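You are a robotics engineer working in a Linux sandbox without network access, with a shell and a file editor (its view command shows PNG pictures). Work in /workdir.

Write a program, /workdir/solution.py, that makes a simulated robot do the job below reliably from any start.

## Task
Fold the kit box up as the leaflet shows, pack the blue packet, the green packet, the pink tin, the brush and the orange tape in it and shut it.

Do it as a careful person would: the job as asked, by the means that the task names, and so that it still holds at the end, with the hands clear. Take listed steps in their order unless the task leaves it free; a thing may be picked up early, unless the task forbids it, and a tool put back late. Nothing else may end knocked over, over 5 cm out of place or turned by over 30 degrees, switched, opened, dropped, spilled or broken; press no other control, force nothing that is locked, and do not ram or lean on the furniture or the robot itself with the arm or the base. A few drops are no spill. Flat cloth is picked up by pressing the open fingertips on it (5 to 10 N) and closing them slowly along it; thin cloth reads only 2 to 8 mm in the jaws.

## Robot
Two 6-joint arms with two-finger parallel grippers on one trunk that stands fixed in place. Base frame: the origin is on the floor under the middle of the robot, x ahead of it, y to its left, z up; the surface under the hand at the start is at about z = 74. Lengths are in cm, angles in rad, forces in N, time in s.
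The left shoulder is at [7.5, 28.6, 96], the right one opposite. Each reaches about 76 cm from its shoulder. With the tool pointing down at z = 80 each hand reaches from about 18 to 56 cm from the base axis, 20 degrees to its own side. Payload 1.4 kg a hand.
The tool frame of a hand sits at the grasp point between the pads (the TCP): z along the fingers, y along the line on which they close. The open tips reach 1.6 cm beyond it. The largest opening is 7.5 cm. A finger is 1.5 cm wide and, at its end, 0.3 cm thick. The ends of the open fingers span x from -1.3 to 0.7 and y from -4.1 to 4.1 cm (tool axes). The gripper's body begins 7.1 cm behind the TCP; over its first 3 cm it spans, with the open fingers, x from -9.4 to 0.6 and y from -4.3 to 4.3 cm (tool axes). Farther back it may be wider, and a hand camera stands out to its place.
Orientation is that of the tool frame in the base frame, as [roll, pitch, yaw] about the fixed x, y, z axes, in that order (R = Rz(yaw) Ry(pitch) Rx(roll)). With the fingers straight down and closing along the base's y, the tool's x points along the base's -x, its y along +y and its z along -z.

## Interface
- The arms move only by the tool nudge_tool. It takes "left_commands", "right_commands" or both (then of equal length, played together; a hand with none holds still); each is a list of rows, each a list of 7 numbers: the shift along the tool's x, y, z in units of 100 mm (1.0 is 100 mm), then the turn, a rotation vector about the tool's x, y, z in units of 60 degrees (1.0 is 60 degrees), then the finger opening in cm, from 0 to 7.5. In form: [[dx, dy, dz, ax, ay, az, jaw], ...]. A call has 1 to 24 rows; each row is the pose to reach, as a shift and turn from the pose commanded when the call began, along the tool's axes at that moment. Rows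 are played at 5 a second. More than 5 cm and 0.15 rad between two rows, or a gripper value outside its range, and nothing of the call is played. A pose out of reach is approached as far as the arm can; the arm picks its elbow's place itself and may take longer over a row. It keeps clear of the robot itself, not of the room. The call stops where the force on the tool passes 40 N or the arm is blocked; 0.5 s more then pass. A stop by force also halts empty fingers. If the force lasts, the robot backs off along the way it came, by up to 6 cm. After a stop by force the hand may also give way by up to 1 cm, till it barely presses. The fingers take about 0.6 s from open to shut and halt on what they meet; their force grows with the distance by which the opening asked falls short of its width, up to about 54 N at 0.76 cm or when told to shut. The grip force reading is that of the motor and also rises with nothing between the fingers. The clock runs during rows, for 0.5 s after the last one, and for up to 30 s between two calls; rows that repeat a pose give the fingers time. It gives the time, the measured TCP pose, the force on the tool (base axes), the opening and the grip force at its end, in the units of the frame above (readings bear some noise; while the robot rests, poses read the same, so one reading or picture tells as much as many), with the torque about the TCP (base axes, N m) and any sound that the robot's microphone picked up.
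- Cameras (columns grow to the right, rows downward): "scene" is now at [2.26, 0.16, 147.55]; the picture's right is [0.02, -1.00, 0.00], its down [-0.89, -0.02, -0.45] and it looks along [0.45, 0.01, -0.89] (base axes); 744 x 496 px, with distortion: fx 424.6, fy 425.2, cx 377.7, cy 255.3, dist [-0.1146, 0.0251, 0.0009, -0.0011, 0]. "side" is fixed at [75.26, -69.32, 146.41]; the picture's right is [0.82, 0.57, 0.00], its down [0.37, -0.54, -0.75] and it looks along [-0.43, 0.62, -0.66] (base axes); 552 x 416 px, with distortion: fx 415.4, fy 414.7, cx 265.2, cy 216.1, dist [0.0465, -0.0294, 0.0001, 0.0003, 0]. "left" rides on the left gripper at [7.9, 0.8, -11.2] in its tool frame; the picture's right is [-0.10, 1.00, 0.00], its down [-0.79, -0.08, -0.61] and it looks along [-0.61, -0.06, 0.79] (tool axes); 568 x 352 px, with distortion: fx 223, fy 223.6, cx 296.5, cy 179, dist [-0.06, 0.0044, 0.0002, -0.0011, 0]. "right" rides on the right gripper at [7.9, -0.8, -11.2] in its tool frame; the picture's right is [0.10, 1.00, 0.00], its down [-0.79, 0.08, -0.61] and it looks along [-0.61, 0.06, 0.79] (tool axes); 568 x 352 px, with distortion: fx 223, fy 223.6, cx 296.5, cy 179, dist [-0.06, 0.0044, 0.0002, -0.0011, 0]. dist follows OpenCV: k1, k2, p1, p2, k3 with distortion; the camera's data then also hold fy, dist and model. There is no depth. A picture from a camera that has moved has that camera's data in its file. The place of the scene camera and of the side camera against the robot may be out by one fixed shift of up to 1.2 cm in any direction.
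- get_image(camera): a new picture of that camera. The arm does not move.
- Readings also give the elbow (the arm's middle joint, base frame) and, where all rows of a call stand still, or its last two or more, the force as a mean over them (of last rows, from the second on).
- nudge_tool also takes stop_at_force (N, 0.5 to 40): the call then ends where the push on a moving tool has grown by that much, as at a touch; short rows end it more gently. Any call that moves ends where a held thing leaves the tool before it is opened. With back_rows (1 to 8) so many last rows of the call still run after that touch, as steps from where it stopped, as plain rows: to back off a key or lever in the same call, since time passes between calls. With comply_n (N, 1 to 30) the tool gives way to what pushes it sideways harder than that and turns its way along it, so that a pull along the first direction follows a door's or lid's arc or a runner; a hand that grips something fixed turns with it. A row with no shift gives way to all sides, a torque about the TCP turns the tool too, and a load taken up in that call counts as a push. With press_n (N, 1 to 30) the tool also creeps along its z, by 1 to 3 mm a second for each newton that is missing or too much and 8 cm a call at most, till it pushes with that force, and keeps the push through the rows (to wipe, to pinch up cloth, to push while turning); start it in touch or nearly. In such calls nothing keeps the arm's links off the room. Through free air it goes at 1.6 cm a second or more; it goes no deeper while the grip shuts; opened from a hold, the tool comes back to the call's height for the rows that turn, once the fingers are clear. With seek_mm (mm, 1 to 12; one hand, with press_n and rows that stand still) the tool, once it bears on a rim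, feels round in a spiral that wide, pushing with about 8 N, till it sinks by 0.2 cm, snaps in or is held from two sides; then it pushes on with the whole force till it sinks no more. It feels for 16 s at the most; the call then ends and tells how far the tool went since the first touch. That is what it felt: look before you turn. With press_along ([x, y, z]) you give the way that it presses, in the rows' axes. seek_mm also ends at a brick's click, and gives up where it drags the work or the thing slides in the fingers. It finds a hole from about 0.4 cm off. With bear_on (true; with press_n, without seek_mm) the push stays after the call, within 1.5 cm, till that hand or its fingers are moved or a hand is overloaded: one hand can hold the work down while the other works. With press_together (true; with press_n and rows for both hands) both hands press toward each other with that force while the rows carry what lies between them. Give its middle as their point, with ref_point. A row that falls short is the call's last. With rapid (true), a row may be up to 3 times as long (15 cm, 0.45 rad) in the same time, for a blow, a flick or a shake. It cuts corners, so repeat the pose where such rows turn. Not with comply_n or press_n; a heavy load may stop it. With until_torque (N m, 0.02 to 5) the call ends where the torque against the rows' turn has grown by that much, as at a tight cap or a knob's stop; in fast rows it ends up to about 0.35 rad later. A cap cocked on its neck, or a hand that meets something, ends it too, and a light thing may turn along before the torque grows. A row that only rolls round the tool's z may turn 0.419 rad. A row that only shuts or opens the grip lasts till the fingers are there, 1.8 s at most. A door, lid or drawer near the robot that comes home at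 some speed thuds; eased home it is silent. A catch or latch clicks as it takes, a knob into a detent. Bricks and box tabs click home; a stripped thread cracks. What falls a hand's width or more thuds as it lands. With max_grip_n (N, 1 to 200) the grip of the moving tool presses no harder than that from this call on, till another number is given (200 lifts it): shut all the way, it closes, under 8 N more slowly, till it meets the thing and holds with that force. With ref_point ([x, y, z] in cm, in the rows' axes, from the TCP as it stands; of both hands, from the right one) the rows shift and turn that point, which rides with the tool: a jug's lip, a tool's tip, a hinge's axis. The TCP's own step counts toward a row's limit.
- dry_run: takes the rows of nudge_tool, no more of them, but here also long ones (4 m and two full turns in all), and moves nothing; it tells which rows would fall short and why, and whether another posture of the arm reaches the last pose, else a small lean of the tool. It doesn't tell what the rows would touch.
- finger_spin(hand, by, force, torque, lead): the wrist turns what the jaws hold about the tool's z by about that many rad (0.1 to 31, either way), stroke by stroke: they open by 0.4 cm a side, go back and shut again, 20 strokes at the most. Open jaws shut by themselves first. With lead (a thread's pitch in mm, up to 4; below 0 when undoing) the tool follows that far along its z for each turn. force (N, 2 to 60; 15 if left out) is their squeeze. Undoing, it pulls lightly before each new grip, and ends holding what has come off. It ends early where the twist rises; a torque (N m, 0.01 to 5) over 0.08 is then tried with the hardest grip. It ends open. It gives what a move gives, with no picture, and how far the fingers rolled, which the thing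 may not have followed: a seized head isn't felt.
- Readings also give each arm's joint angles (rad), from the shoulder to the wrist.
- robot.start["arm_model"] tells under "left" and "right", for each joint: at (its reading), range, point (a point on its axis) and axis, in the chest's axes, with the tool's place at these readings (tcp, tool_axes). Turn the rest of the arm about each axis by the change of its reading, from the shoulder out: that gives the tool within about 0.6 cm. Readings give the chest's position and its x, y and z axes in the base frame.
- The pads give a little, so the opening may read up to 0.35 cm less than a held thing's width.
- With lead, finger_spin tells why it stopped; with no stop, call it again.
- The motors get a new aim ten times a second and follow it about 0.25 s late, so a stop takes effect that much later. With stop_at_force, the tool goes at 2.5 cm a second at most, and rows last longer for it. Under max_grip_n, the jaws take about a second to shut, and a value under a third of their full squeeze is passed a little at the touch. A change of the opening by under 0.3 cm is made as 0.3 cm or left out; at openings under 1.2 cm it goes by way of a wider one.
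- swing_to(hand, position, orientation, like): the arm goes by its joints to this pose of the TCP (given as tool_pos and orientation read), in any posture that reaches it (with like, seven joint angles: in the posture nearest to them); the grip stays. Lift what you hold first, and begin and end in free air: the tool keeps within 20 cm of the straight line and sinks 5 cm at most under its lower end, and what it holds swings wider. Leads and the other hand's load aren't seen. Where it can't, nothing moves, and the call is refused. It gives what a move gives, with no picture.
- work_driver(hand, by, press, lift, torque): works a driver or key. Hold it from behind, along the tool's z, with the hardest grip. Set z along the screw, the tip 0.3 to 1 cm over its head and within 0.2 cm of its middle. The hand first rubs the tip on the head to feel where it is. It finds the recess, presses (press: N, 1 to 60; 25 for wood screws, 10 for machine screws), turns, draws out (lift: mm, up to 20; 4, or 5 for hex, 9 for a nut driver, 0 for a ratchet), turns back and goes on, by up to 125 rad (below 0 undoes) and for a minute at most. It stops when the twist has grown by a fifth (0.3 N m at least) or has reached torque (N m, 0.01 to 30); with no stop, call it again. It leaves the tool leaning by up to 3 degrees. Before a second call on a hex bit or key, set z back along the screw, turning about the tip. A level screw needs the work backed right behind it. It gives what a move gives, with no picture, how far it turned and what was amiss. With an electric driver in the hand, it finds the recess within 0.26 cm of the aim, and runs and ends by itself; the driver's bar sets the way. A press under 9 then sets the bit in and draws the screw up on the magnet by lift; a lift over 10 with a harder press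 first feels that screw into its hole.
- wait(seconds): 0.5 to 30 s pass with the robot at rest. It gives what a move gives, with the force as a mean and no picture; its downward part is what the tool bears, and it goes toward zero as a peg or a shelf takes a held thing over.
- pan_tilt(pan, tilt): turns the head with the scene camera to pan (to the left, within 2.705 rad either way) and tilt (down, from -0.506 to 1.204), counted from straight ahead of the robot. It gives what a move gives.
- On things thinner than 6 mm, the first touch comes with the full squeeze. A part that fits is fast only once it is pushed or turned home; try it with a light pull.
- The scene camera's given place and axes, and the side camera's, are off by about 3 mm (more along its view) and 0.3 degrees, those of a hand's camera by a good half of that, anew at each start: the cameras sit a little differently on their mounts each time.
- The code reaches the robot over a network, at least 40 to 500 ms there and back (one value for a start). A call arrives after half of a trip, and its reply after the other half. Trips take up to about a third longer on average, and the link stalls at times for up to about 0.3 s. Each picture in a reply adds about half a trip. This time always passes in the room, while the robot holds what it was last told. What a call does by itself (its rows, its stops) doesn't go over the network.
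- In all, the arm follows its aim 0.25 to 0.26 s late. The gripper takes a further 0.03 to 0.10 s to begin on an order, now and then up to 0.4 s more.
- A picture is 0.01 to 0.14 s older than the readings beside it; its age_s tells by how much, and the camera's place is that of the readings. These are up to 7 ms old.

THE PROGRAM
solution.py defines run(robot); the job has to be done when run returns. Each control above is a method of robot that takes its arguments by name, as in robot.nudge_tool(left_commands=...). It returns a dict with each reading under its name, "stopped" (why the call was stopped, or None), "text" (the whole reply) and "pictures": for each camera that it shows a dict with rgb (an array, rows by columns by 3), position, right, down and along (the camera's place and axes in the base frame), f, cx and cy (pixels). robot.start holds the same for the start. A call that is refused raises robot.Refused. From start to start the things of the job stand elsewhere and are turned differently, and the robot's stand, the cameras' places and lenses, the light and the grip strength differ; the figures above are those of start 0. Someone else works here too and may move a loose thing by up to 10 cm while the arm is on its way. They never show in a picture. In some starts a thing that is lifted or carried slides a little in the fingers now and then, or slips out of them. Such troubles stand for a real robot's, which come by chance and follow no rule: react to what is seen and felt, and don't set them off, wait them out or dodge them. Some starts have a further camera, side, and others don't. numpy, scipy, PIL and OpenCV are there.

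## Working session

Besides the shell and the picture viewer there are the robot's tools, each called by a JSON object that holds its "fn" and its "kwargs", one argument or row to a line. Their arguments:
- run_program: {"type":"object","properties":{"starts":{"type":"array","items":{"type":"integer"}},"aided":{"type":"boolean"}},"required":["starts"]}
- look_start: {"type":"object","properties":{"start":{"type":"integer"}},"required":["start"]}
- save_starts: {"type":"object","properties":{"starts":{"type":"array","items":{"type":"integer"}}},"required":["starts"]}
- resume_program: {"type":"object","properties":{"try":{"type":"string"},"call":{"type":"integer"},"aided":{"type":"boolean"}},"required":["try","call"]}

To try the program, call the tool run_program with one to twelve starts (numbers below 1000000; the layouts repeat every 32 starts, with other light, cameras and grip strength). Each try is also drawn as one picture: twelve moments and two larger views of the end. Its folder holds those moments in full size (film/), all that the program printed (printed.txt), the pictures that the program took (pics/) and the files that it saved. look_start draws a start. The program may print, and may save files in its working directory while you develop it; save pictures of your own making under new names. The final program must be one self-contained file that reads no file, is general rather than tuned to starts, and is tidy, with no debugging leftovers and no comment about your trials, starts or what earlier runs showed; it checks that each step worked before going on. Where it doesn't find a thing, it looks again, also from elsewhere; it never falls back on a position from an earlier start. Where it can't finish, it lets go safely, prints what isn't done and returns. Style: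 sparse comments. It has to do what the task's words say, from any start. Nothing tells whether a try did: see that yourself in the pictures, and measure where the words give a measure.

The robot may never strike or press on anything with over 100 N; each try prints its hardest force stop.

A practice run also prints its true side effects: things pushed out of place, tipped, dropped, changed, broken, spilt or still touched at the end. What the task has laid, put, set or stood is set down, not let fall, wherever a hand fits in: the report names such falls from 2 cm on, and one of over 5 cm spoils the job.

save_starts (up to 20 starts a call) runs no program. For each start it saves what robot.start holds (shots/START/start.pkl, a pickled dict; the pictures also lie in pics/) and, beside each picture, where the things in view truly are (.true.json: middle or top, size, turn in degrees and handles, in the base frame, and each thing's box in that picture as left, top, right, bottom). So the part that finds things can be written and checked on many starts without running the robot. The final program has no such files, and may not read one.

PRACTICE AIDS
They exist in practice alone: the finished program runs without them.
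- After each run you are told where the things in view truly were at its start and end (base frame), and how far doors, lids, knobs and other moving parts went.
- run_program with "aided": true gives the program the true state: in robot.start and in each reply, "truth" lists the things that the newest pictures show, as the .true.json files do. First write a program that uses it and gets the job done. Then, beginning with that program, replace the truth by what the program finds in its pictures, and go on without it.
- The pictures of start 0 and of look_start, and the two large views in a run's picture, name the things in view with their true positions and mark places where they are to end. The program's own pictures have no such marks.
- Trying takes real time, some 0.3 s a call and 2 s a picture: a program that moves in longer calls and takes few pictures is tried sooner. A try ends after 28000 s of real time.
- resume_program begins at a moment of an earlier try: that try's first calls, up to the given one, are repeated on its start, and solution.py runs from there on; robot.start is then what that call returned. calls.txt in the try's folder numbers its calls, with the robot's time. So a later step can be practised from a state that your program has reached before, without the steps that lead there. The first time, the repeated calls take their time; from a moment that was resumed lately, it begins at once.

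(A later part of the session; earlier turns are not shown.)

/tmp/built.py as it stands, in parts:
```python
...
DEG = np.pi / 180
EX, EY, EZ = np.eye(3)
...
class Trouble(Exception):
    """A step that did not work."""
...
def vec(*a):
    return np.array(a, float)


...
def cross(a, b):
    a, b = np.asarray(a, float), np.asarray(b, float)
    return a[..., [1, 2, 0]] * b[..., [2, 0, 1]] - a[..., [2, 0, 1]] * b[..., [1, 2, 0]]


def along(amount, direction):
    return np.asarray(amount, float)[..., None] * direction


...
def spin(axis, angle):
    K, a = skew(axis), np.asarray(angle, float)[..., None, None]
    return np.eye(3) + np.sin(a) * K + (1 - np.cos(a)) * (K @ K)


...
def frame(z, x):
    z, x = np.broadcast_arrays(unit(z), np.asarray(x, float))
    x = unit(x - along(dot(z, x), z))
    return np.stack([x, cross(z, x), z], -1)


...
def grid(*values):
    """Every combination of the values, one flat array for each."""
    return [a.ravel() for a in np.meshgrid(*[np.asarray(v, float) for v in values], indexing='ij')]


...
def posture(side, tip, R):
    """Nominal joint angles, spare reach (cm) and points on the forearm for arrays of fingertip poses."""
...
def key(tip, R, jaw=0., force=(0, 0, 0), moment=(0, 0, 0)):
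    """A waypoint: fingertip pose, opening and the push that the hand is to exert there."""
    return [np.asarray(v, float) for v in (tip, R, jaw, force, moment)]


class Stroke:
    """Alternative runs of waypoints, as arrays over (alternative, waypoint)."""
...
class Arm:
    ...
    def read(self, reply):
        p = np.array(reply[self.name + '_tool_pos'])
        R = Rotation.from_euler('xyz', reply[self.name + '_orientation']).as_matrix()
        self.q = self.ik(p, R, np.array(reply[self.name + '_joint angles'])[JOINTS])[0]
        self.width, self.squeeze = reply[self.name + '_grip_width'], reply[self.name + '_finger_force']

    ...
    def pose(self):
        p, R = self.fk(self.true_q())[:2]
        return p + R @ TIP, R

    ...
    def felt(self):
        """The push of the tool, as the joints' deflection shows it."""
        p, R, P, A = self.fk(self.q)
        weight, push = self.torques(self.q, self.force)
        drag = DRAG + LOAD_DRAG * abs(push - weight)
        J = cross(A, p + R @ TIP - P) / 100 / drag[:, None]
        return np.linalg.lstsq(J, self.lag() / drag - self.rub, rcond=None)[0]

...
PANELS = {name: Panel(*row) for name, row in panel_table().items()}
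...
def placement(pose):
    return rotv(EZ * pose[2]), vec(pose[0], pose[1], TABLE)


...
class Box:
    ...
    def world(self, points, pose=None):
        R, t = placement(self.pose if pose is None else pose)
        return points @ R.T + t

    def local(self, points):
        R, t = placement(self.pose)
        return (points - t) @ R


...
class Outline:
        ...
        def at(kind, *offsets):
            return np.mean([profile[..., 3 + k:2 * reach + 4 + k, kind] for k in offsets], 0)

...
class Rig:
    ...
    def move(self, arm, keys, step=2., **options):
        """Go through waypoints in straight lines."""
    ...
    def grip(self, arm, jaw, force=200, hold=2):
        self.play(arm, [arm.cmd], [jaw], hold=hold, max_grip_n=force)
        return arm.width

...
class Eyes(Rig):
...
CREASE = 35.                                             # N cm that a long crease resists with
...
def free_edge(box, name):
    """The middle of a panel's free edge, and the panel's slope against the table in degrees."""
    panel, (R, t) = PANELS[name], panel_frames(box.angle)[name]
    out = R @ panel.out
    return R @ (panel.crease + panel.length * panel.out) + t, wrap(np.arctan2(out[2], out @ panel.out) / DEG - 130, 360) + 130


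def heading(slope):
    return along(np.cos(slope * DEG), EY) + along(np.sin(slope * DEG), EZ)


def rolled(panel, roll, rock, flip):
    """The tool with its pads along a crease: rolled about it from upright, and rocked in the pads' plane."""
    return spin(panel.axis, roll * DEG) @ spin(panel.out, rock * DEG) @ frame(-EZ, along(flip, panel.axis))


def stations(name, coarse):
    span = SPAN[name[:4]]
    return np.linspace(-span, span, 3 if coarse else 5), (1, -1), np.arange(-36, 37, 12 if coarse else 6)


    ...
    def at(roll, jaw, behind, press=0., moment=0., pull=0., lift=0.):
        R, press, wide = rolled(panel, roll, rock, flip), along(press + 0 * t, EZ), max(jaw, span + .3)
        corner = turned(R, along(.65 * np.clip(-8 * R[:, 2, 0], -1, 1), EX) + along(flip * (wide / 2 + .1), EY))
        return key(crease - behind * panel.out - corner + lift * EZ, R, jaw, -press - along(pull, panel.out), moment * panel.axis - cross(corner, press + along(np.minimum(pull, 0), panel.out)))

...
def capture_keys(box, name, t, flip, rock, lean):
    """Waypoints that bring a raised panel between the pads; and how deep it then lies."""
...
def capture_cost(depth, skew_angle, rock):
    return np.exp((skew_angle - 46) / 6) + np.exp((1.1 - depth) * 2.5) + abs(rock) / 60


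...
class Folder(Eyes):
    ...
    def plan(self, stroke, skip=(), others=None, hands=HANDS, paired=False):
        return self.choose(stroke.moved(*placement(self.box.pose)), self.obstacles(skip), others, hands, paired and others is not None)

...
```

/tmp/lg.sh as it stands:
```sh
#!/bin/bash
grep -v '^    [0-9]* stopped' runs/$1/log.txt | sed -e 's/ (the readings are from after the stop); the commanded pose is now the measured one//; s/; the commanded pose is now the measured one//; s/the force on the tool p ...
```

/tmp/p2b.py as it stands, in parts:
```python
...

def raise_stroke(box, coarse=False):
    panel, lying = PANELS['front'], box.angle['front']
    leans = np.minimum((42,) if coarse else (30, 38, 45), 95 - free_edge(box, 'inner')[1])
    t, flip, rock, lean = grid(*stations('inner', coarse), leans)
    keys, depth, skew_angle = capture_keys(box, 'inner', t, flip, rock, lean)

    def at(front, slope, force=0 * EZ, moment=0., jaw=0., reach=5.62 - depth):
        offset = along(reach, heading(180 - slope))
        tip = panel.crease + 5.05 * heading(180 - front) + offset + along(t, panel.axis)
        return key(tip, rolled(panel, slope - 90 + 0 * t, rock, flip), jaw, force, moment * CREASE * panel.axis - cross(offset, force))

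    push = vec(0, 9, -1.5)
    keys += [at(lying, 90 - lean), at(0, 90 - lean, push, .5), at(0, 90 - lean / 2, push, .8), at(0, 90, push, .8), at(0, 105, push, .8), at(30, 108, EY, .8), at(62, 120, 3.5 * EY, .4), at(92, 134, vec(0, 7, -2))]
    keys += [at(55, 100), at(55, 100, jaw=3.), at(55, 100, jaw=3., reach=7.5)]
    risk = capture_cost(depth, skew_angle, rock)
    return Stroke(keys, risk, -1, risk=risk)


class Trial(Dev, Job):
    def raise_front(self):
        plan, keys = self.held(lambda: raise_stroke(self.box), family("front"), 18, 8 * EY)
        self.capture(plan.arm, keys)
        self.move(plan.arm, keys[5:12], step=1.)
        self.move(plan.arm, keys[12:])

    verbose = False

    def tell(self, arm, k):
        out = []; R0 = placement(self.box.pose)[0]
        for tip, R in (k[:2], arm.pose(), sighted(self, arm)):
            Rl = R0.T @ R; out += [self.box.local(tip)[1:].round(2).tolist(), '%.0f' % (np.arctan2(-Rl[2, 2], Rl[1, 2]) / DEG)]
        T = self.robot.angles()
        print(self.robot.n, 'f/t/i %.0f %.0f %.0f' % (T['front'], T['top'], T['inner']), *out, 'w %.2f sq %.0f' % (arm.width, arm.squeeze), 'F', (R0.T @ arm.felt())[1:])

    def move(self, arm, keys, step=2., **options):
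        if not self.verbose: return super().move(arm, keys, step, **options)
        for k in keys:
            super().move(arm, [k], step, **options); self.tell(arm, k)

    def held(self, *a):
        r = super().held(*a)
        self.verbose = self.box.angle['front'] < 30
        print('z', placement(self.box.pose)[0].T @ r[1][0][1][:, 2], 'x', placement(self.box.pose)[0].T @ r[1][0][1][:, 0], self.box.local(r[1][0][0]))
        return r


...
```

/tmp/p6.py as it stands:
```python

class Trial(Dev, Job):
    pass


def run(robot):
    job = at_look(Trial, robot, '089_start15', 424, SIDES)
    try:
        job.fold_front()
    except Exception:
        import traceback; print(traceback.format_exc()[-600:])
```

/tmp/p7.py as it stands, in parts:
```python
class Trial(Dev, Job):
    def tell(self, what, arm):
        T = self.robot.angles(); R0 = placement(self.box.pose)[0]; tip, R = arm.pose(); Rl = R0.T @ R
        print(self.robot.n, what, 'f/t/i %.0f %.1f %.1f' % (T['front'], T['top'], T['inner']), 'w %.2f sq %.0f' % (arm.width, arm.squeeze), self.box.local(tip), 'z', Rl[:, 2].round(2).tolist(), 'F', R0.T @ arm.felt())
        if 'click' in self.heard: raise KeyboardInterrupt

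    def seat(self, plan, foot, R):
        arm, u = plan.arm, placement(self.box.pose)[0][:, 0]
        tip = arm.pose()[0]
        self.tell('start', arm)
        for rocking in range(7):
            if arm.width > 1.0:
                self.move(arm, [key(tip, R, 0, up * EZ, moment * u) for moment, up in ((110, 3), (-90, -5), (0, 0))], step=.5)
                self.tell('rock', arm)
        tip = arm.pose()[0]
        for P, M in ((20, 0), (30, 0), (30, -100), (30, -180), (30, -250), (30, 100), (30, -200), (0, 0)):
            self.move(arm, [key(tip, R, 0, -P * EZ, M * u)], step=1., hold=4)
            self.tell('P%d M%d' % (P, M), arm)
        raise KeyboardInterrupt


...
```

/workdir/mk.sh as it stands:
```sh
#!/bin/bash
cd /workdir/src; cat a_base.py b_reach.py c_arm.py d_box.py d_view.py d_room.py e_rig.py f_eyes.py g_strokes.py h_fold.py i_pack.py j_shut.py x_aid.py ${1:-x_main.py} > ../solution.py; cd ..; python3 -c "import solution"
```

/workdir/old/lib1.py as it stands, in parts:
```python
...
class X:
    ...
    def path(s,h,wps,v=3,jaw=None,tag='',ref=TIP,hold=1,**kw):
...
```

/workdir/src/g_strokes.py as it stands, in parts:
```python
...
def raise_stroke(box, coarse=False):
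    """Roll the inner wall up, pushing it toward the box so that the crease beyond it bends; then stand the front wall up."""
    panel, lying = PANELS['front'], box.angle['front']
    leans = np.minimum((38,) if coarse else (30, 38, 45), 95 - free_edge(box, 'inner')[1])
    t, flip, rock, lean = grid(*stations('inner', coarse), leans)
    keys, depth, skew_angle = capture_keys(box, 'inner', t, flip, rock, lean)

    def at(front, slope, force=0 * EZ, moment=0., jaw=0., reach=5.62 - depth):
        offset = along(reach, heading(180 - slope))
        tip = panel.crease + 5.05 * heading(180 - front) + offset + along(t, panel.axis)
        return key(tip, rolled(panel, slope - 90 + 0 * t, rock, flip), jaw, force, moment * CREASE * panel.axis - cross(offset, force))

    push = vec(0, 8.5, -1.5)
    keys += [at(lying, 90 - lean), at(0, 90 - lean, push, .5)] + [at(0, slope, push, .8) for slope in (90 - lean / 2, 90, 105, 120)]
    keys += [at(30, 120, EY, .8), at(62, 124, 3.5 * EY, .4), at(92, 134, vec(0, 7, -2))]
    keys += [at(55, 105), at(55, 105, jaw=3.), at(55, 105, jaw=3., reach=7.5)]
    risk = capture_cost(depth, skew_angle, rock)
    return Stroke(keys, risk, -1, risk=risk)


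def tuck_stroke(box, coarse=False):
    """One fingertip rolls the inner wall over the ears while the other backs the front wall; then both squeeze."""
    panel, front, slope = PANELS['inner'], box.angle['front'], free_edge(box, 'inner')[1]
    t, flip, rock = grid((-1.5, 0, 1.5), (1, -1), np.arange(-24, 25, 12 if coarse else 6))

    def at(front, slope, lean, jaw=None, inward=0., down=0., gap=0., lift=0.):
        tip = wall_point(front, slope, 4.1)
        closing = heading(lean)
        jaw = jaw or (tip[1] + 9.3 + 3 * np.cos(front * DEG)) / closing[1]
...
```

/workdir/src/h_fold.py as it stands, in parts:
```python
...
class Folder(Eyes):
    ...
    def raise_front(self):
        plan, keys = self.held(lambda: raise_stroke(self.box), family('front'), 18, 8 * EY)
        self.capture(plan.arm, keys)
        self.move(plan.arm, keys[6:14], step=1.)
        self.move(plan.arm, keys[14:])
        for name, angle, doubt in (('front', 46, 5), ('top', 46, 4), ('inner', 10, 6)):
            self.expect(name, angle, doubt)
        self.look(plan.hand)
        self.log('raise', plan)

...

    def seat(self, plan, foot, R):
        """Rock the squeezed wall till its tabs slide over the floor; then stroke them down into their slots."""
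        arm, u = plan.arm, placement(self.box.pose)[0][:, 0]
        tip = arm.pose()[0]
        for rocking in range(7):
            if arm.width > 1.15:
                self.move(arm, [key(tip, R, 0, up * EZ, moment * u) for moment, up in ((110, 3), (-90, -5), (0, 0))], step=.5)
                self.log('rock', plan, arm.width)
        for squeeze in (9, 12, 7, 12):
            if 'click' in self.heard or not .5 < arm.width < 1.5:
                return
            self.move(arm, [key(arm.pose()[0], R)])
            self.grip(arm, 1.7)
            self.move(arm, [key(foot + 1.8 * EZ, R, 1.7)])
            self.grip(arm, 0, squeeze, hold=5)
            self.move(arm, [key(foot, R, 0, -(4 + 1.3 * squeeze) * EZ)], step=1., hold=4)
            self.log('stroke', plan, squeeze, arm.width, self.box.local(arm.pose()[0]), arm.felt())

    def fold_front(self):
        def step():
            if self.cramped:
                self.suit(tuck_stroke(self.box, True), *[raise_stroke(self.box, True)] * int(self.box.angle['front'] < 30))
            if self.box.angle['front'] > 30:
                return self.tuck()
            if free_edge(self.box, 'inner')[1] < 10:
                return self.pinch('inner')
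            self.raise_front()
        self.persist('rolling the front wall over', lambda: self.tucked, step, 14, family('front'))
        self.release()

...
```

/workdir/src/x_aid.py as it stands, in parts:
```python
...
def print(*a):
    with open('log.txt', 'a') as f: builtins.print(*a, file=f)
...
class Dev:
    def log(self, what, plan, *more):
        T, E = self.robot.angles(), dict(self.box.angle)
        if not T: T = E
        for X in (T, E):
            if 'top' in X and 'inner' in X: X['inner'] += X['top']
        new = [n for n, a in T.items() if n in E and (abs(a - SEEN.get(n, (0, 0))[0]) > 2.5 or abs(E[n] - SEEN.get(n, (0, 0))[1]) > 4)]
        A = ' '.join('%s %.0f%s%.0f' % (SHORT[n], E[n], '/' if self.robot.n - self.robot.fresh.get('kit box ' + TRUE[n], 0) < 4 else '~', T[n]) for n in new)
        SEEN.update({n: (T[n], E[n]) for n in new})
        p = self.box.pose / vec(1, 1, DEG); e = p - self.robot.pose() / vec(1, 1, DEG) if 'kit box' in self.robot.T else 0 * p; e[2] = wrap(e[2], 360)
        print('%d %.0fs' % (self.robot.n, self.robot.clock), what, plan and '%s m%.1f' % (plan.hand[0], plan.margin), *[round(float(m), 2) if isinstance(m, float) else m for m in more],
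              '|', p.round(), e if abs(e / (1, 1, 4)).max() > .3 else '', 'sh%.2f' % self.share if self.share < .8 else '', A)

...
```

{"fn": "resume_program", "kwargs": {
  "try": "089_start15",
  "call": 424,
  "aided": true
}}

```text
start 15: the program ran to its end; ended at 909 s after 36 calls; force stops 0; side effects: wj kit front is still touched; wj kit inner is still touched; wj kit lid is still touched; picture: runs/098_start15/film.png
truly, at the start (base frame, cm): kit box middle [42.2, -1.2, 74.1], turned -21.0 degrees; blue packet middle [33.6, -26.2, 74.9], turned 51.0 degrees; kit box inside top [42.3, -1.1, 74.3], turned -21.0 degrees; green packet middle [45.7, -33.4, 74.9], turned 141.0 degrees; pink tin middle [54.9, -23.4, 74.8], turned -99.0 degrees; brush middle [40.7, 37.8, 74.9], turned -4.0 degrees; orange tape middle [50.8, 57.0, 74.9], turned 40.0 degrees; kit box left front ear middle [26.1, -7.5, 74.1], turned to -0.0 degrees (shut 90.0, open 0.0); kit box wall top middle [36.9, -14.8, 74.1], turned to -0.0 degrees (shut 90.0, open 0.0); kit box front wall middle [37.9, -12.2, 74.1], turned to -0.0 degrees (shut 90.0, open 0.0); kit box inner wall middle [35.8, -17.5, 74.1], turned to -0.0 degrees (shut 90.0, open 0.0); kit box left side middle [30.4, 3.4, 74.1], turned to 0.0 degrees (shut 90.0, open 0.0); kit box left back ear middle [34.7, 14.3, 74.1], turned to 0.0 degrees (shut 90.0, open 0.0); kit box right front ear middle [49.7, -16.8, 74.1], turned to -0.0 degrees (shut 90.0, open 0.0); kit box left lid wing middle [39.9, 24.7, 74.1], turned to 0.0 degrees (shut 90.0, open 0.0); kit box right side middle [54.1, -5.9, 74.1], turned to 0.0 degrees (shut 90.0, open 0.0)
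truly, at the end (base frame, cm): kit box middle [45.1, 2.2, 74.5], turned -3.0 degrees; blue packet middle [33.6, -26.2, 74.9], turned 51.0 degrees; kit box inside top [45.1, 2.3, 74.7], turned -3.0 degrees; green packet middle [45.7, -33.4, 74.9], turned 141.0 degrees; pink tin middle [54.9, -23.4, 74.8], turned -99.0 degrees; brush middle [30.2, 43.0, 74.9], turned 24.0 degrees; orange tape middle [50.8, 57.0, 74.9], turned 40.0 degrees; kit box front wall middle [44.5, -6.9, 77.2], turned to 89.9 degrees (shut 90.0, open 0.0); kit box inner wall middle [44.6, -6.3, 77.4], turned to 108.3 degrees (shut 90.0, open 0.0); kit box wall top middle [44.6, -6.6, 79.9], turned to 72.0 degrees (shut 90.0, open 0.0); kit box left front ear middle [37.3, -6.2, 77.3], turned to 89.6 degrees (shut 90.0, open 0.0); kit box lid middle [46.5, 25.0, 74.1], turned to 2.3 degrees (shut 90.0, open 0.0); kit box back wall middle [45.8, 13.9, 74.2], turned to -1.4 degrees (shut 90.0, open 0.0); kit box right front ear middle [51.8, -7.1, 77.3], turned to 89.6 degrees (shut 90.0, open 0.0); kit box right back ear middle [53.0, 10.9, 77.0], turned to 82.3 degrees (shut 90.0, open 0.0); kit box right lid wing middle [58.2, 24.7, 74.2], turned to 0.3 degrees (shut 90.0, open 0.0)
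truly, parts that move: kit box left front ear turns from 90 (shut) to 0 (open) degrees: -0 at the start, -0 to 95.7 on the way, 89.6 at the end; kit box wall top turns from 90 (shut) to 0 (open) degrees: -0 at the start, -0 to 87.3 on the way, 72 at the end; kit box front wall turns from 90 (shut) to 0 (open) degrees: -0 at the start, -0 to 90.7 on the way, 89.9 at the end; kit box inner wall turns from 90 (shut) to 0 (open) degrees: -0 at the start, -0 to 108.3 on the way, 108.3 at the end; kit box left side turns from 90 (shut) to 0 (open) degrees: 0 at the start, 0 to 86.6 on the way, 86.6 at the end; kit box left back ear turns from 90 (shut) to 0 (open) degrees: 0 at the start, 0 to 88.5 on the way, 88.5 at the end; kit box right front ear turns from 90 (shut) to 0 (open) degrees: -0 at the start, -0 to 93 on the way, 89.6 at the end; kit box left lid wing turns from 90 (shut) to 0 (open) degrees: 0 at the start, 0 to 0.2 on the way, 0.2 at the end
```

```bash
cd /workdir; /tmp/lg.sh 098_start15 | head -40
```

```text
443 872s raise r m0.6 | [46 3 -3.] [0.6 0.6 -0.2] fro 44/45 top 49/41 inn 54/53 s+ 85~86 fe+ 86/84 be+ 82/82 s- 88~87 fe- 89/88 be- 88~88
451 889s tuck r m1.2 0.0 [-0.4 -8.1 1.8] 1.54 40.3 | [46 3 -3.] [0.6 0.6 -0.1] fro 43/89 top 51/73 inn 56/172 bac 0/4 fe+ 85/90
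451 start f/t/i 89 73.4 98.7 w 1.54 sq 40 [-0.4 -8.1 1.8] z [-0.02, 0.04, -1.0] F [0.3 -1.3 -3.1]
452 rock f/t/i 90 72.7 107.6 w 0.87 sq 50 [-0.4 -8.4 1.6] z [-0.0, -0.01, -1.0] F [0.1 0.4 1 ]
453 P20 M0 f/t/i 90 72.9 107.3 w 0.87 sq 50 [-0.5 -8.6 0.6] z [-0.0, -0.0, -1.0] F [-0.5 -0.9 -16 ]
454 P30 M0 f/t/i 90 72.9 107.3 w 0.87 sq 50 [-0.7 -8.7 0.7] z [-0.0, -0.01, -1.0] F [-0.2 -1 -27.6]
455 P30 M-100 f/t/i 90 73.1 107.1 w 0.87 sq 50 [-0.8 -8.7 0.6] z [-0.01, -0.01, -1.0] F [-1.9 -3.2 -27.3]
456 P30 M-180 f/t/i 90 73.1 107.1 w 0.87 sq 50 [-1 -8.8 0.3] z [-0.01, -0.02, -1.0] F [-3.5 -4.8 -26.4]
457 P30 M-250 f/t/i 90 73.0 107.2 w 0.87 sq 50 [-1 -8.9 0.3] z [-0.01, -0.04, -1.0] F [-4.4 -6.6 -26.3]
458 P30 M100 f/t/i 90 72.9 107.4 w 0.84 sq 50 [-0.7 -8.6 0.8] z [-0.01, 0.01, -1.0] F [1 3.2 -28.2]
459 P30 M-200 f/t/i 90 73.9 106.4 w 0.84 sq 50 [-1 -8.9 0.4] z [-0.01, -0.03, -1.0] F [-3.8 -5.5 -26.8]
460 P0 M0 f/t/i 90 72.0 108.3 w 0.84 sq 50 [-0.5 -8.5 1 ] z [-0.0, -0.0, -1.0] F [0 -0.1 2.6]
```

```bash
cd /workdir; python3 - <<'EOF'
s=open('/tmp/p7.py').read()
a=s.index("        tip = arm.pose()[0]\n        for P, M"); b=s.index("        raise KeyboardInterrupt\n\n\ndef run")
s=s[:a]+'''        for S in (24, 60, 18):
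            self.move(arm, [key(arm.pose()[0], R)])
            self.grip(arm, 1.5); self.tell('open', arm)
            self.move(arm, [key(foot + 1.2 * EZ, R, 1.5)]); self.tell('up', arm)
            self.grip(arm, 0, S, hold=5); self.tell('S%d' % S, arm)
            tip = arm.pose()[0]
            for P, M in ((10, 0), (20, 0), (28, 0), (35, 0), (30, -150)):
                self.move(arm, [key(tip, R, 0, -P * EZ, M * u)], step=1., hold=2)
                self.tell('P%d M%d' % (P, M), arm)
'''+s[b:]
s=s.replace("'f/t/i %.0f %.1f %.1f' % (T['front'], T['top'], T['inner'])","'f/t/i %.0f %.1f %.1f zf %.1f' % (T['front'], T['top'], T['inner'] + T['top'], self.robot.T['kit box front wall']['centre'][2] - 76.7)")
open('/tmp/p7.py','w').write(s)
EOF
./mk.sh /tmp/p7.py
```

```text
(no output)
```

{"fn": "resume_program", "kwargs": {
  "try": "089_start15",
  "call": 424,
  "aided": true
}}

```text
start 15: the program ran to its end; ended at 902 s after 36 calls; force stops 0; side effects: wj kit front is still touched; wj kit inner is still touched; wj kit lid is still touched; picture: runs/099_start15/film.png
truly, at the start (base frame, cm): kit box middle [42.2, -1.2, 74.1], turned -21.0 degrees; blue packet middle [33.6, -26.2, 74.9], turned 51.0 degrees; kit box inside top [42.3, -1.1, 74.3], turned -21.0 degrees; green packet middle [45.7, -33.4, 74.9], turned 141.0 degrees; pink tin middle [54.9, -23.4, 74.8], turned -99.0 degrees; brush middle [40.7, 37.8, 74.9], turned -4.0 degrees; orange tape middle [50.8, 57.0, 74.9], turned 40.0 degrees; kit box left front ear middle [26.1, -7.5, 74.1], turned to -0.0 degrees (shut 90.0, open 0.0); kit box wall top middle [36.9, -14.8, 74.1], turned to -0.0 degrees (shut 90.0, open 0.0); kit box front wall middle [37.9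, -12.2, 74.1], turned to -0.0 degrees (shut 90.0, open 0.0); kit box inner wall middle [35.8, -17.5, 74.1], turned to -0.0 degrees (shut 90.0, open 0.0); kit box left side middle [30.4, 3.4, 74.1], turned to 0.0 degrees (shut 90.0, open 0.0); kit box left back ear middle [34.7, 14.3, 74.1], turned to 0.0 degrees (shut 90.0, open 0.0); kit box right front ear middle [49.7, -16.8, 74.1], turned to -0.0 degrees (shut 90.0, open 0.0); kit box left lid wing middle [39.9, 24.7, 74.1], turned to 0.0 degrees (shut 90.0, open 0.0); kit box right side middle [54.1, -5.9, 74.1], turned to 0.0 degrees (shut 90.0, open 0.0)
truly, at the end (base frame, cm): kit box middle [45.1, 2.2, 74.2], turned -3.0 degrees; blue packet middle [33.6, -26.2, 74.9], turned 51.0 degrees; kit box inside top [45.1, 2.4, 74.3], turned -3.0 degrees; green packet middle [45.7, -33.4, 74.9], turned 141.0 degrees; pink tin middle [54.9, -23.4, 74.8], turned -99.0 degrees; brush middle [30.2, 43.0, 74.9], turned 24.0 degrees; orange tape middle [50.8, 57.0, 74.9], turned 40.0 degrees; kit box inner wall middle [44.6, -6.3, 76.9], turned to 106.0 degrees (shut 90.0, open 0.0); kit box front wall middle [44.6, -7.0, 76.7], turned to 90.0 degrees (shut 90.0, open 0.0); kit box wall top middle [44.6, -6.6, 79.3], turned to 74.2 degrees (shut 90.0, open 0.0); kit box left front ear middle [37.4, -6.2, 76.7], turned to 89.6 degrees (shut 90.0, open 0.0); kit box lid middle [46.5, 25.1, 74.1], turned to 0.2 degrees (shut 90.0, open 0.0); kit box right front ear middle [51.9, -7.1, 76.7], turned to 89.6 degrees (shut 90.0, open 0.0); kit box back wall middle [45.8, 13.9, 74.2], turned to -0.3 degrees (shut 90.0, open 0.0); kit box right back ear middle [53.0, 10.9, 76.7], turned to 82.3 degrees (shut 90.0, open 0.0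); kit box right lid wing middle [58.2, 24.7, 74.2], turned to 0.3 degrees (shut 90.0, open 0.0)
truly, parts that move: kit box left front ear turns from 90 (shut) to 0 (open) degrees: -0 at the start, -0 to 95.7 on the way, 89.6 at the end; kit box wall top turns from 90 (shut) to 0 (open) degrees: -0 at the start, -0 to 87.3 on the way, 74.2 at the end; kit box front wall turns from 90 (shut) to 0 (open) degrees: -0 at the start, -0 to 90.7 on the way, 90 at the end; kit box inner wall turns from 90 (shut) to 0 (open) degrees: -0 at the start, -0 to 109.4 on the way, 106 at the end; kit box left side turns from 90 (shut) to 0 (open) degrees: 0 at the start, 0 to 86.6 on the way, 86.6 at the end; kit box left back ear turns from 90 (shut) to 0 (open) degrees: 0 at the start, 0 to 88.5 on the way, 88.4 at the end; kit box right front ear turns from 90 (shut) to 0 (open) degrees: -0 at the start, -0 to 93 on the way, 89.6 at the end; kit box left lid wing turns from 90 (shut) to 0 (open) degrees: 0 at the start, 0 to 0.2 on the way, 0.2 at the end
```

```bash
cd /workdir; /tmp/lg.sh 099_start15 | head -40
```

```text
443 872s raise r m0.6 | [46 3 -3.] [0.6 0.6 -0.2] fro 43/45 top 49/40 inn 54/52 s+ 85~86 fe+ 86/84 be+ 82/82 s- 88~87 fe- 91/88 be- 88~88
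452 890s tuck r m1.2 -0.3 [-0.5 -8.7 0.8] 0.87 42.5 | [46 3 -3.] [0.6 0.6 -0.1] fro 42/90 top 52/71 inn 56/180 fe+ 86/90
452 start f/t/i 90 70.8 180.2 zf 0.2 w 0.87 sq 42 [-0.5 -8.7 0.8] z [-0.01, 0.02, -1.0] F [0.6 -1.1 3.7]
454 open f/t/i 90 71.6 178.8 zf 0.0 w 1.46 sq 0 [-0.6 -8.5 0.5] z [-0.0, 0.01, -1.0] F [0.1 -0.6 0.8]
455 up f/t/i 90 71.7 178.8 zf 0.1 w 1.46 sq 0 [-0.2 -8.8 2.5] z [-0.01, 0.0, -1.0] F [0.2 -0.2 1.1]
456 S24 f/t/i 90 72.8 180.2 zf 0.1 w 0.87 sq 34 [-0.2 -8.6 2.5] z [-0.0, 0.01, -1.0] F [0.3 -0.5 1.5]
457 P10 M0 f/t/i 90 72.8 180.1 zf 0.0 w 0.87 sq 33 [-0.2 -8.6 2.6] z [-0.0, 0.01, -1.0] F [-0.2 -0.5 -8.6]
458 P20 M0 f/t/i 90 73.0 180.2 zf 0.0 w 0.87 sq 33 [-0.3 -8.6 2.7] z [-0.0, 0.01, -1.0] F [0 -0.5 -18.9]
459 P28 M0 f/t/i 90 73.7 180.2 zf 0.0 w 0.87 sq 33 [-0.5 -8.7 2.6] z [-0.01, -0.01, -1.0] F [-0.6 -1.2 -28.8]
~~~^^^^^^^^^^^^^^^^^^^^^^^^^^^^^^^^^^^^^^^^^^^^^^^^^^^^^^^^
 File "solution.py", line 855, in move
 self.play(arm, arm.commands(track), jaws, **options)
 ~~~~~~~~~^^^^^^^^^^^^^^^^^^^^^^^^^^^^^^^^^^^^^^^^^^^
 File "solution.py", line 2226, in play
 return super().play(arm, aims, jaws, hold, **options)
 ~~~~~~~~~~~~^^^^^^^^^^^^^^^^^^^^^^^^^^^^^^^^^^
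 File "solution.py", line 836, in play
 raise Trouble(f"the {arm.name} arm {reply['stopped']}")
<run_path>.Trouble: the right arm stopped in row 4 (right hand): the arm was blocked
```

```bash
cd /workdir; python3 - <<'EOF'
s=open('/tmp/p7.py').read()
a=s.index("        for S in (24, 60, 18):"); b=s.index("        raise KeyboardInterrupt\n\n\ndef run")
s=s[:a]+'''        self.move(arm, [key(arm.pose()[0], R)])
        self.grip(arm, 1.5); self.tell('open', arm)
        xs = np.sign(R[:, 0] @ u) * u
        Q = frame(-EZ * np.cos(25 * DEG) + xs * np.sin(25 * DEG), xs)
        base = self.box.world(vec(0, -8.8, 0)) + 5 * xs
        print(posture(arm.side, base + 2 * EZ, Q)[:2])
        self.move(arm, [key(foot + 1.6 * EZ, R, 1.5), key(base + 3.2 * EZ, Q, 1.5)], step=1.); self.tell('over', arm)
        self.grip(arm, 0, 9, hold=5); self.tell('S', arm)
        off = Q @ vec(-8.5, 0, -8.7)
        for z, P in ((2.5, 8), (2, 14), (1.5, 20), (1.5, 25), (1.5, 30)):
            self.move(arm, [key(base + z * EZ, Q, 0, -P * EZ, cross(off, -(P - 8) * EZ))], step=1., hold=2)
            self.tell('P%d' % P, arm)
'''+s[b:]
s=s.replace("[-600:]","[-150:]")
open('/tmp/p7.py','w').write(s)
EOF
./mk.sh /tmp/p7.py
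```

```text
(no output)
```

{"fn": "resume_program", "kwargs": {
  "try": "089_start15",
  "call": 424,
  "aided": true
}}

```text
start 15: the program ran to its end; ended at 902 s after 34 calls; force stops 0; side effects: wj kit is still touched; wj kit front is still touched; wj kit inner is still touched; wj kit lid is still touched; picture: runs/100_start15/film.png
truly, at the start (base frame, cm): kit box middle [42.2, -1.2, 74.1], turned -21.0 degrees; blue packet middle [33.6, -26.2, 74.9], turned 51.0 degrees; kit box inside top [42.3, -1.1, 74.3], turned -21.0 degrees; green packet middle [45.7, -33.4, 74.9], turned 141.0 degrees; pink tin middle [54.9, -23.4, 74.8], turned -99.0 degrees; brush middle [40.7, 37.8, 74.9], turned -4.0 degrees; orange tape middle [50.8, 57.0, 74.9], turned 40.0 degrees; kit box left front ear middle [26.1, -7.5, 74.1], turned to -0.0 degrees (shut 90.0, open 0.0); kit box wall top middle [36.9, -14.8, 74.1], turned to -0.0 degrees (shut 90.0, open 0.0); kit box front wall middle [37.9, -12.2, 74.1], turned to -0.0 degrees (shut 90.0, open 0.0); kit box inner wall middle [35.8, -17.5, 74.1], turned to -0.0 degrees (shut 90.0, open 0.0); kit box left side middle [30.4, 3.4, 74.1], turned to 0.0 degrees (shut 90.0, open 0.0); kit box left back ear middle [34.7, 14.3, 74.1], turned to 0.0 degrees (shut 90.0, open 0.0); kit box right front ear middle [49.7, -16.8, 74.1], turned to -0.0 degrees (shut 90.0, open 0.0); kit box left lid wing middle [39.9, 24.7, 74.1], turned to 0.0 degrees (shut 90.0, open 0.0); kit box right side middle [54.1, -5.9, 74.1], turned to 0.0 degrees (shut 90.0, open 0.0)
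truly, at the end (base frame, cm): kit box middle [45.2, 2.2, 74.3], turned -3.0 degrees; blue packet middle [33.6, -26.2, 74.9], turned 51.0 degrees; kit box inside top [45.2, 2.4, 74.4], turned -3.0 degrees; green packet middle [45.7, -33.4, 74.9], turned 141.0 degrees; pink tin middle [54.9, -23.4, 74.8], turned -99.0 degrees; brush middle [30.2, 43.0, 74.9], turned 24.0 degrees; orange tape middle [50.8, 57.0, 74.9], turned 40.0 degrees; kit box front wall middle [44.7, -7.0, 76.7], turned to 89.5 degrees (shut 90.0, open 0.0); kit box inner wall middle [44.8, -6.3, 76.9], turned to 98.8 degrees (shut 90.0, open 0.0); kit box wall top middle [44.8, -6.7, 79.3], turned to 80.8 degrees (shut 90.0, open 0.0); kit box left front ear middle [37.5, -6.3, 76.8], turned to 89.6 degrees (shut 90.0, open 0.0); kit box lid middle [46.5, 25.1, 74.1], turned to 3.2 degrees (shut 90.0, open 0.0); kit box back wall middle [45.9, 13.9, 74.3], turned to -4.1 degrees (shut 90.0, open 0.0); kit box right front ear middle [52.0, -7.0, 76.8], turned to 89.6 degrees (shut 90.0, open 0.0); kit box right back ear middle [53.1, 11.0, 77.0], turned to 82.3 degrees (shut 90.0, open 0.0); kit box right lid wing middle [58.2, 24.8, 74.2], turned to 0.3 degrees (shut 90.0, open 0.0)
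truly, parts that move: kit box left front ear turns from 90 (shut) to 0 (open) degrees: -0 at the start, -0 to 95.8 on the way, 89.6 at the end; kit box wall top turns from 90 (shut) to 0 (open) degrees: -0 at the start, -0 to 88.3 on the way, 80.8 at the end; kit box front wall turns from 90 (shut) to 0 (open) degrees: -0 at the start, -0 to 90.7 on the way, 89.5 at the end; kit box inner wall turns from 90 (shut) to 0 (open) degrees: -0 at the start, -0 to 105.9 on the way, 98.8 at the end; kit box left side turns from 90 (shut) to 0 (open) degrees: 0 at the start, 0 to 86.6 on the way, 86.6 at the end; kit box left back ear turns from 90 (shut) to 0 (open) degrees: 0 at the start, 0 to 88.5 on the way, 88.5 at the end; kit box right front ear turns from 90 (shut) to 0 (open) degrees: -0 at the start, -0 to 93 on the way, 89.6 at the end; kit box left lid wing turns from 90 (shut) to 0 (open) degrees: 0 at the start, 0 to 0.2 on the way, 0.2 at the end
```

```bash
cd /workdir; /tmp/lg.sh 100_start15 | head -40
```

```text
443 873s raise r m0.6 | [46 3 -3.] [0.6 0.6 -0.2] fro 44/45 top 47/40 inn 53/52 s+ 86~86 fe+ 86/84 be+ 82/82 s- 87~87 fe- 88/88 be- 88~88
452 890s tuck r m1.1 -0.29 [-0.6 -8.7 0.8] 0.87 50.3 | [46 3 -3.] [0.6 0.6 -0.1] fro 43/90 top 51/74 inn 56/180 fe+ 85/90
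452 start f/t/i 90 74.4 180.3 zf 0.3 w 0.87 sq 50 [-0.6 -8.7 0.8] z [-0.02, 0.02, -1.0] F [0.7 -1.1 2.2]
454 open f/t/i 90 74.6 179.0 zf 0.0 w 1.46 sq 0 [-0.6 -8.7 0.5] z [0.0, 0.0, -1.0] F [0 -0.1 1.3]
(array([0.5, 1.5, 0.2, 1.7, 1.4, 0.5]), np.float64(-4.010504461259576))
455 over f/t/i 90 75.6 178.9 zf 0.0 w 1.48 sq 0 [0.1 -7.6 1.8] z [-0.19, 0.1, -0.98] F [0.5 2.8 2.9]
456 S f/t/i 90 77.6 179.8 zf 0.0 w 1.01 sq 12 [0.5 -7.5 1.1] z [-0.18, 0.11, -0.98] F [-1.3 2.7 -1.4]
457 P8 f/t/i 90 78.5 180.0 zf 0.0 w 1.04 sq 9 [-0 -7.7 1.2] z [-0.2, 0.09, -0.98] F [-2 1.3 -5.1]
 458 heard: click, click
458 P14 f/t/i 90 80.8 179.6 zf 0.0 w 1.06 sq 10 [-0.1 -7.7 0.8] z [-0.2, 0.09, -0.98] F [-2.1 0.8 -3.9]
```

```bash
cd /workdir; python3 - <<'EOF'
import sys; sys.path.append('/tmp'); from sub import *
s=open(H).read(); a=s.index("    def seat(self"); b=s.index("    def fold_front")
open(H,'w').write(s[:a]+'''    def seat(self, plan, foot, R):
        """Rock the squeezed wall till its tabs slide over the floor; then stroke them down into their slots."""
        arm, (u, v, _) = plan.arm, placement(self.box.pose)[0].T
        for squeeze, lean in ((9, 7), (12, 10), (9, 4), (14, 12), (8, 0), (12, 8)):
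            tip = arm.pose()[0]
            for rocking in range(5):
                if arm.width > 1.1 and 'click' not in self.heard:
                    self.move(arm, [key(tip, R, 0, up * EZ, moment * u) for moment, up in ((110, 3), (-90, -5), (0, 0))], step=.5)
                    self.log('rock', plan, arm.width)
            if 'click' in self.heard or not .5 < arm.width < 1.5:
                return
            foot = foot + (arm.pose()[0] - foot) @ v * v
            self.move(arm, [key(arm.pose()[0], R, 0, 3 * v - 2 * EZ)])
            self.grip(arm, 1.5)
            tilted = spin(u, lean * DEG) @ R
            self.move(arm, [key(foot + 1.6 * EZ, R, 1.5, 3 * v), key(foot + 1.8 * EZ, tilted, 1.5, 4 * v)], step=1.)
            self.log('up', plan, squeeze, arm.width, self.box.local(arm.pose()[0]), arm.felt())
            self.grip(arm, 0, squeeze, hold=5)
            self.move(arm, [key(foot, tilted, 0, 6 * v - (4 + 1.4 * squeeze) * EZ)], step=1., hold=4)
            self.log('stroke', plan, squeeze, arm.width, self.box.local(arm.pose()[0]), arm.felt())
            if 'click' not in self.heard:
                self.move(arm, [key(foot, R, 0, 3 * v - 2 * EZ)], step=1.)
                self.grip(arm, 1.6)
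                self.grip(arm, 0, hold=4)
                self.log('again', plan, arm.width)

'''+s[b:])
sub(G, "for slope in (90 - lean / 2, 90, 105, 120)]", "for slope in (90 - lean / 2, 90, 102, 114)]")
sub(G, "at(30, 120, EY, .8), at(62, 124,", "at(30, 116, EY, .8), at(62, 122,")
EOF
sed -i 's/def log(self, what, plan, \*more):/def log(self, what, plan, *more):\n        if what in ("up", "stroke", "again", "rock", "tuck"): T = self.robot.angles(); return print(self.robot.n, what, *[round(float(m), 2) if isinstance(m, float) else m for m in more], "f%.0f t%.1f s%.1f" % (T["front"], T["top"], T["top"] + T["inner"]) if "top" in T and "inner" in T and "front" in T else "")/' src/x_aid.py; ./mk.sh /tmp/p6.py
```

```text
(no output)
```

{"fn": "resume_program", "kwargs": {
  "try": "089_start15",
  "call": 424,
  "aided": true
}}

```text
start 15: the program ran to its end; ended at 1747 s after 494 calls; force stops 0; side effects: none; picture: runs/101_start15/film.png
truly, at the start (base frame, cm): kit box middle [42.2, -1.2, 74.1], turned -21.0 degrees; blue packet middle [33.6, -26.2, 74.9], turned 51.0 degrees; kit box inside top [42.3, -1.1, 74.3], turned -21.0 degrees; green packet middle [45.7, -33.4, 74.9], turned 141.0 degrees; pink tin middle [54.9, -23.4, 74.8], turned -99.0 degrees; brush middle [40.7, 37.8, 74.9], turned -4.0 degrees; orange tape middle [50.8, 57.0, 74.9], turned 40.0 degrees; kit box left front ear middle [26.1, -7.5, 74.1], turned to -0.0 degrees (shut 90.0, open 0.0); kit box wall top middle [36.9, -14.8, 74.1], turned to -0.0 degrees (shut 90.0, open 0.0); kit box front wall middle [37.9, -12.2, 74.1], turned to -0.0 degrees (shut 90.0, open 0.0); kit box inner wall middle [35.8, -17.5, 74.1], turned to -0.0 degrees (shut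 90.0, open 0.0); kit box left side middle [30.4, 3.4, 74.1], turned to 0.0 degrees (shut 90.0, open 0.0); kit box left back ear middle [34.7, 14.3, 74.1], turned to 0.0 degrees (shut 90.0, open 0.0); kit box right front ear middle [49.7, -16.8, 74.1], turned to -0.0 degrees (shut 90.0, open 0.0); kit box left lid wing middle [39.9, 24.7, 74.1], turned to 0.0 degrees (shut 90.0, open 0.0); kit box right side middle [54.1, -5.9, 74.1], turned to 0.0 degrees (shut 90.0, open 0.0)
truly, at the end (base frame, cm): kit box middle [46.1, -1.0, 74.1], turned -3.0 degrees; blue packet middle [33.6, -26.2, 74.9], turned 51.0 degrees; kit box inside top [46.1, -0.9, 74.3], turned -3.0 degrees; green packet middle [45.7, -33.4, 74.9], turned 141.0 degrees; pink tin middle [54.9, -23.4, 74.8], turned -99.0 degrees; brush middle [30.2, 43.0, 74.9], turned 24.0 degrees; orange tape middle [50.8, 57.0, 74.9], turned 40.0 degrees; kit box left lid wing middle [35.7, 22.9, 74.2], turned to 0.2 degrees (shut 90.0, open 0.0); kit box lid flap middle [48.0, 32.6, 74.2], turned to 0.0 degrees (shut 90.0, open 0.0); kit box lid middle [47.4, 21.9, 74.1], turned to -0.0 degrees (shut 90.0, open 0.0); kit box left back ear middle [39.3, 8.4, 76.7], turned to 85.8 degrees (shut 90.0, open 0.0)
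truly, parts that move: kit box left front ear turns from 90 (shut) to 0 (open) degrees: -0 at the start, -0 to 96 on the way, 89.6 at the end; kit box wall top turns from 90 (shut) to 0 (open) degrees: -0 at the start, -0 to 81.4 on the way, 79.3 at the end; kit box front wall turns from 90 (shut) to 0 (open) degrees: -0 at the start, -0 to 90.7 on the way, 89.5 at the end; kit box inner wall turns from 90 (shut) to 0 (open) degrees: -0 at the start, -0 to 110.2 on the way, 99.7 at the end; kit box left side turns from 90 (shut) to 0 (open) degrees: 0 at the start, 0 to 90.1 on the way, 90 at the end; kit box left back ear turns from 90 (shut) to 0 (open) degrees: 0 at the start, 0 to 88.5 on the way, 85.8 at the end; kit box right front ear turns from 90 (shut) to 0 (open) degrees: -0 at the start, -0 to 92.9 on the way, 89.6 at the end; kit box left lid wing turns from 90 (shut) to 0 (open) degrees: 0 at the start, 0 to 0.3 on the way, 0.2 at the end
```

```bash
cd /workdir; /tmp/lg.sh 101_start15 | head -40
```

```text
443 872s raise r m0.5 | [46 3 -3.] [0.5 0.7 -0 ] fro 43/45 top 47/38 inn 53/51 s+ 85~86 fe+ 85/84 be+ 82/82 s- 87~87 fe- 88/88 be- 88~88
452 tuck -0.32 [-0.4 -8.2 1.9] 1.57 46.0 f89 t73.9 s171.8
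453 rock 1.37 f89 t70.9 s174.0
454 rock 0.9 f90 t70.1 s180.1
457 up 9 1.62 [-0.6 -8 2.5] [1 2.8 2.7] f89 t70.1 s172.8
459 stroke 9 1.51 [-0.8 -8.1 0.7] [0.5 4.2 -13.7] f89 t71.5 s173.5
462 again 0.84 f90 t69.9 s180.1
 464 right hand out of reach, approached as far as the arm can: row 1 (row 1: the arm can't take that pose from this posture; short by 0.0 cm and 0.087 rad)
rolling the front wall over: the right arm fell short
 467 right hand out of reach, approached as far as the arm can: row 5 (row 5: joint 4 at its end (1 is at the shoulder); short by 1.4 cm and 0.0 rad)
 468 right hand out of reach, approached as far as the arm can: row 1 (row 1: joint 4 at its end (1 is at the shoulder); short by 1.8 cm and 0.052 rad)
475 933s review None | [46 3 -3.] [0.6 0.6 0.1] fro 46/51 top 60/47 inn 110/111
489 tuck -0.58 [-0.4 -8.8 0.6] 0.87 49.6 f90 t72.1 s180.2
492 up 9 1.48 [-0.4 -8.2 2.8] [0.7 2.8 1.2] f90 t72.8 s178.9
 494 heard: click, click
494 stroke 9 1.34 [-0.4 -8.2 1.2] [-0.1 4.3 -16 ] f90 t80.5 s179.1
rolling the front wall over: the right arm stopped in row 5 (right hand): the held thing left the tool
506 990s review None | [46 3 -3.] [0.6 0.6 -0.2] fro 90/90 top 6/80 inn 42/179 s+ 88/89 fe+ 85/90
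521 tuck -0.08 [-1.2 -8.6 0.5] 0.87 50.1 f90 t80.9 s180.5
 523 right hand out of reach, approached as far as the arm can: row 1 (row 1: the arm can't take that pose from this posture; short by 0.0 cm and 0.087 rad)
rolling the front wall over: the right arm fell short
533 1040s review None | [46 4 -4.] [0.5 0.5 0.1] top -2/80
544 1057s slide l m6.3 [45.6 3.5 -0.1] [47.6 0.5 -0.1] | [47 0 -4.] [0.5 0.2 0.2] fro 94/90 inn 52/179 s- 93/89
559 tuck 0.08 [-2.6 -8.7 0.6] 0.87 50.1 f90 t80.6 s180.6
 561 right hand out of reach, approached as far as the arm can: row 1 (row 1: the arm can't take that pose from this posture; short by 0.0 cm and 0.087 rad)
rolling the front wall over: the right arm fell short
571 1110s review None | [47 1 -4.] [0.6 0.6 0.4] 
590 tuck -1.5 [0.1 -8.9 0.5] 0.9 49.8 f90 t80.2 s180.5
593 up 9 1.51 [0.8 -8.2 2.6] [0.6 2.3 2.7] f90 t79.4 s179.1
595 stroke 9 1.34 [0.9 -8.2 1.5] [0.3 4.4 -16.2] f90 t79.8 s179.1
598 again 0.84 f90 t79.3 s180.5
 600 right hand out of reach, approached as far as the arm can: row 1 (row 1: the arm can't take that pose from this posture; short by 0.0 cm and 0.07 rad)
rolling the front wall over: the right arm fell short
610 1179s review None | [47 2 -4.] [0.5 0.6 0.1] fro 90/90 top 4/79 inn 89/179 fe- 84~90
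625 tuck -1.5 [-2 -8.9 0.5] 0.87 49.7 f90 t79.0 s180.5
 627 right hand out of reach, approached as far as the arm can: row 1 (row 1: the arm can't take that pose from this posture; short by 0.0 cm and 0.052 rad)
rolling the front wall over: the right arm fell short
637 1229s review None | [47 2 -4.] [0.5 0.5 -0.2] top -2/78 be- 83/86
648 1247s slide l m6.3 [46.5 1.8 -0.1] [46.5 -1.2 -0.1] | [46 -1 -4.] [0.5 0.2 -0.3] fro 94/90
665 tuck -1.43 [-3.4 -9 0.6] 0.87 50.1 f90 t80.9 s180.5
```

```bash
cd /workdir; python3 - <<'EOF'
import sys; sys.path.append('/tmp'); from sub import *
s = open(G).read(); a = s.index('def raise_stroke'); b = s.index('def tuck_stroke')
open(G, 'w').write(s[:a] + '''def raise_stroke(box, coarse=False):
    """Roll the inner wall up; slip the fingers down past its crease, bend the crease beyond it fully and stand the front wall up."""
    panel, lying = PANELS['front'], box.angle['front']
    leans = np.minimum((38,) if coarse else (30, 38, 45), 95 - free_edge(box, 'inner')[1])
    t, flip, rock, lean = grid(*stations('inner', coarse), leans)
    keys, depth, skew_angle = capture_keys(box, 'inner', t, flip, rock, lean)
    shallow, deep = 5.62 - depth, .25 + .65 * abs(np.sin(rock * DEG))

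    def at(front, slope, reach, force=0 * EZ, moment=0., jaw=0.):
        offset = along(reach, heading(180 - slope))
        tip = panel.crease + 5.05 * heading(180 - front) + offset + along(t, panel.axis)
        return key(tip, rolled(panel, slope - 90 + 0 * t, rock, flip), jaw, force, moment * CREASE * panel.axis - cross(offset, force))

    push = vec(0, 8.5, -1.5)
    keys += [at(lying, 90 - lean, shallow), at(0, 90 - lean, shallow, push, .5)]
    keys += [at(0, slope, shallow, push, .8) for slope in (90 - lean / 2, 90)] + [at(0, 55, shallow)]
    keys += [at(0, 55, 2.4, -2 * EZ, 0, 1.3), at(0, 55, deep, -2 * EZ - 7 * heading(125), 0, 1.2)]
    keys += [at(0, 75, deep, -6 * EZ, 1), at(0, 102, deep, -6 * EZ, 1)]
    keys += [at(30, 110, deep, EY, .8), at(62, 120, deep, 3.5 * EY, .4), at(92, 134, deep, vec(0, 7, -2))]
    keys += [at(55, 100, deep), at(55, 100, deep, jaw=3.), at(55, 100, 7.5, jaw=3.)]
    risk = capture_cost(depth, skew_angle, rock)
    return Stroke(keys, risk, -1, risk=risk)


''' + s[b:])
sub(H, """        self.move(plan.arm, keys[6:14], step=1.)
        self.move(plan.arm, keys[14:])
        for name, angle, doubt in (('front', 46, 5), ('top', 46, 4), ('inner', 10, 6)):
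""", """        self.move(plan.arm, keys[6:10], step=1.)
        self.grip(plan.arm, 1.3)
        self.move(plan.arm, keys[10:12], step=1.)
        if self.grip(plan.arm, 0) < .08:
            raise Trouble('the inner wall has slipped out')
        self.move(plan.arm, keys[12:14], step=1.5, hold=10)
        self.move(plan.arm, keys[14:17], step=1.5)
        self.move(plan.arm, keys[17:])
        for name, angle, doubt in (('front', 46, 5), ('top', 46, 4), ('inner', 8, 5)):
""")
s = open('/tmp/p2b.py').read()
a = s.index('def raise_stroke'); b = s.index('class Trial'); c = s.index('    verbose = False')
open('/tmp/p8.py','w').write(s[:a] + 'class Trial(Dev, Job):\n' + s[c:].replace("for k in keys:\n            super().move(arm, [k], step, **options); self.tell(arm, k)", "for k in keys:\n            super().move(arm, [k], step, **(options if k is keys[-1] else {})); self.tell(arm, k)"))
EOF
./mk.sh /tmp/p8.py
```

```text
(no output)
```

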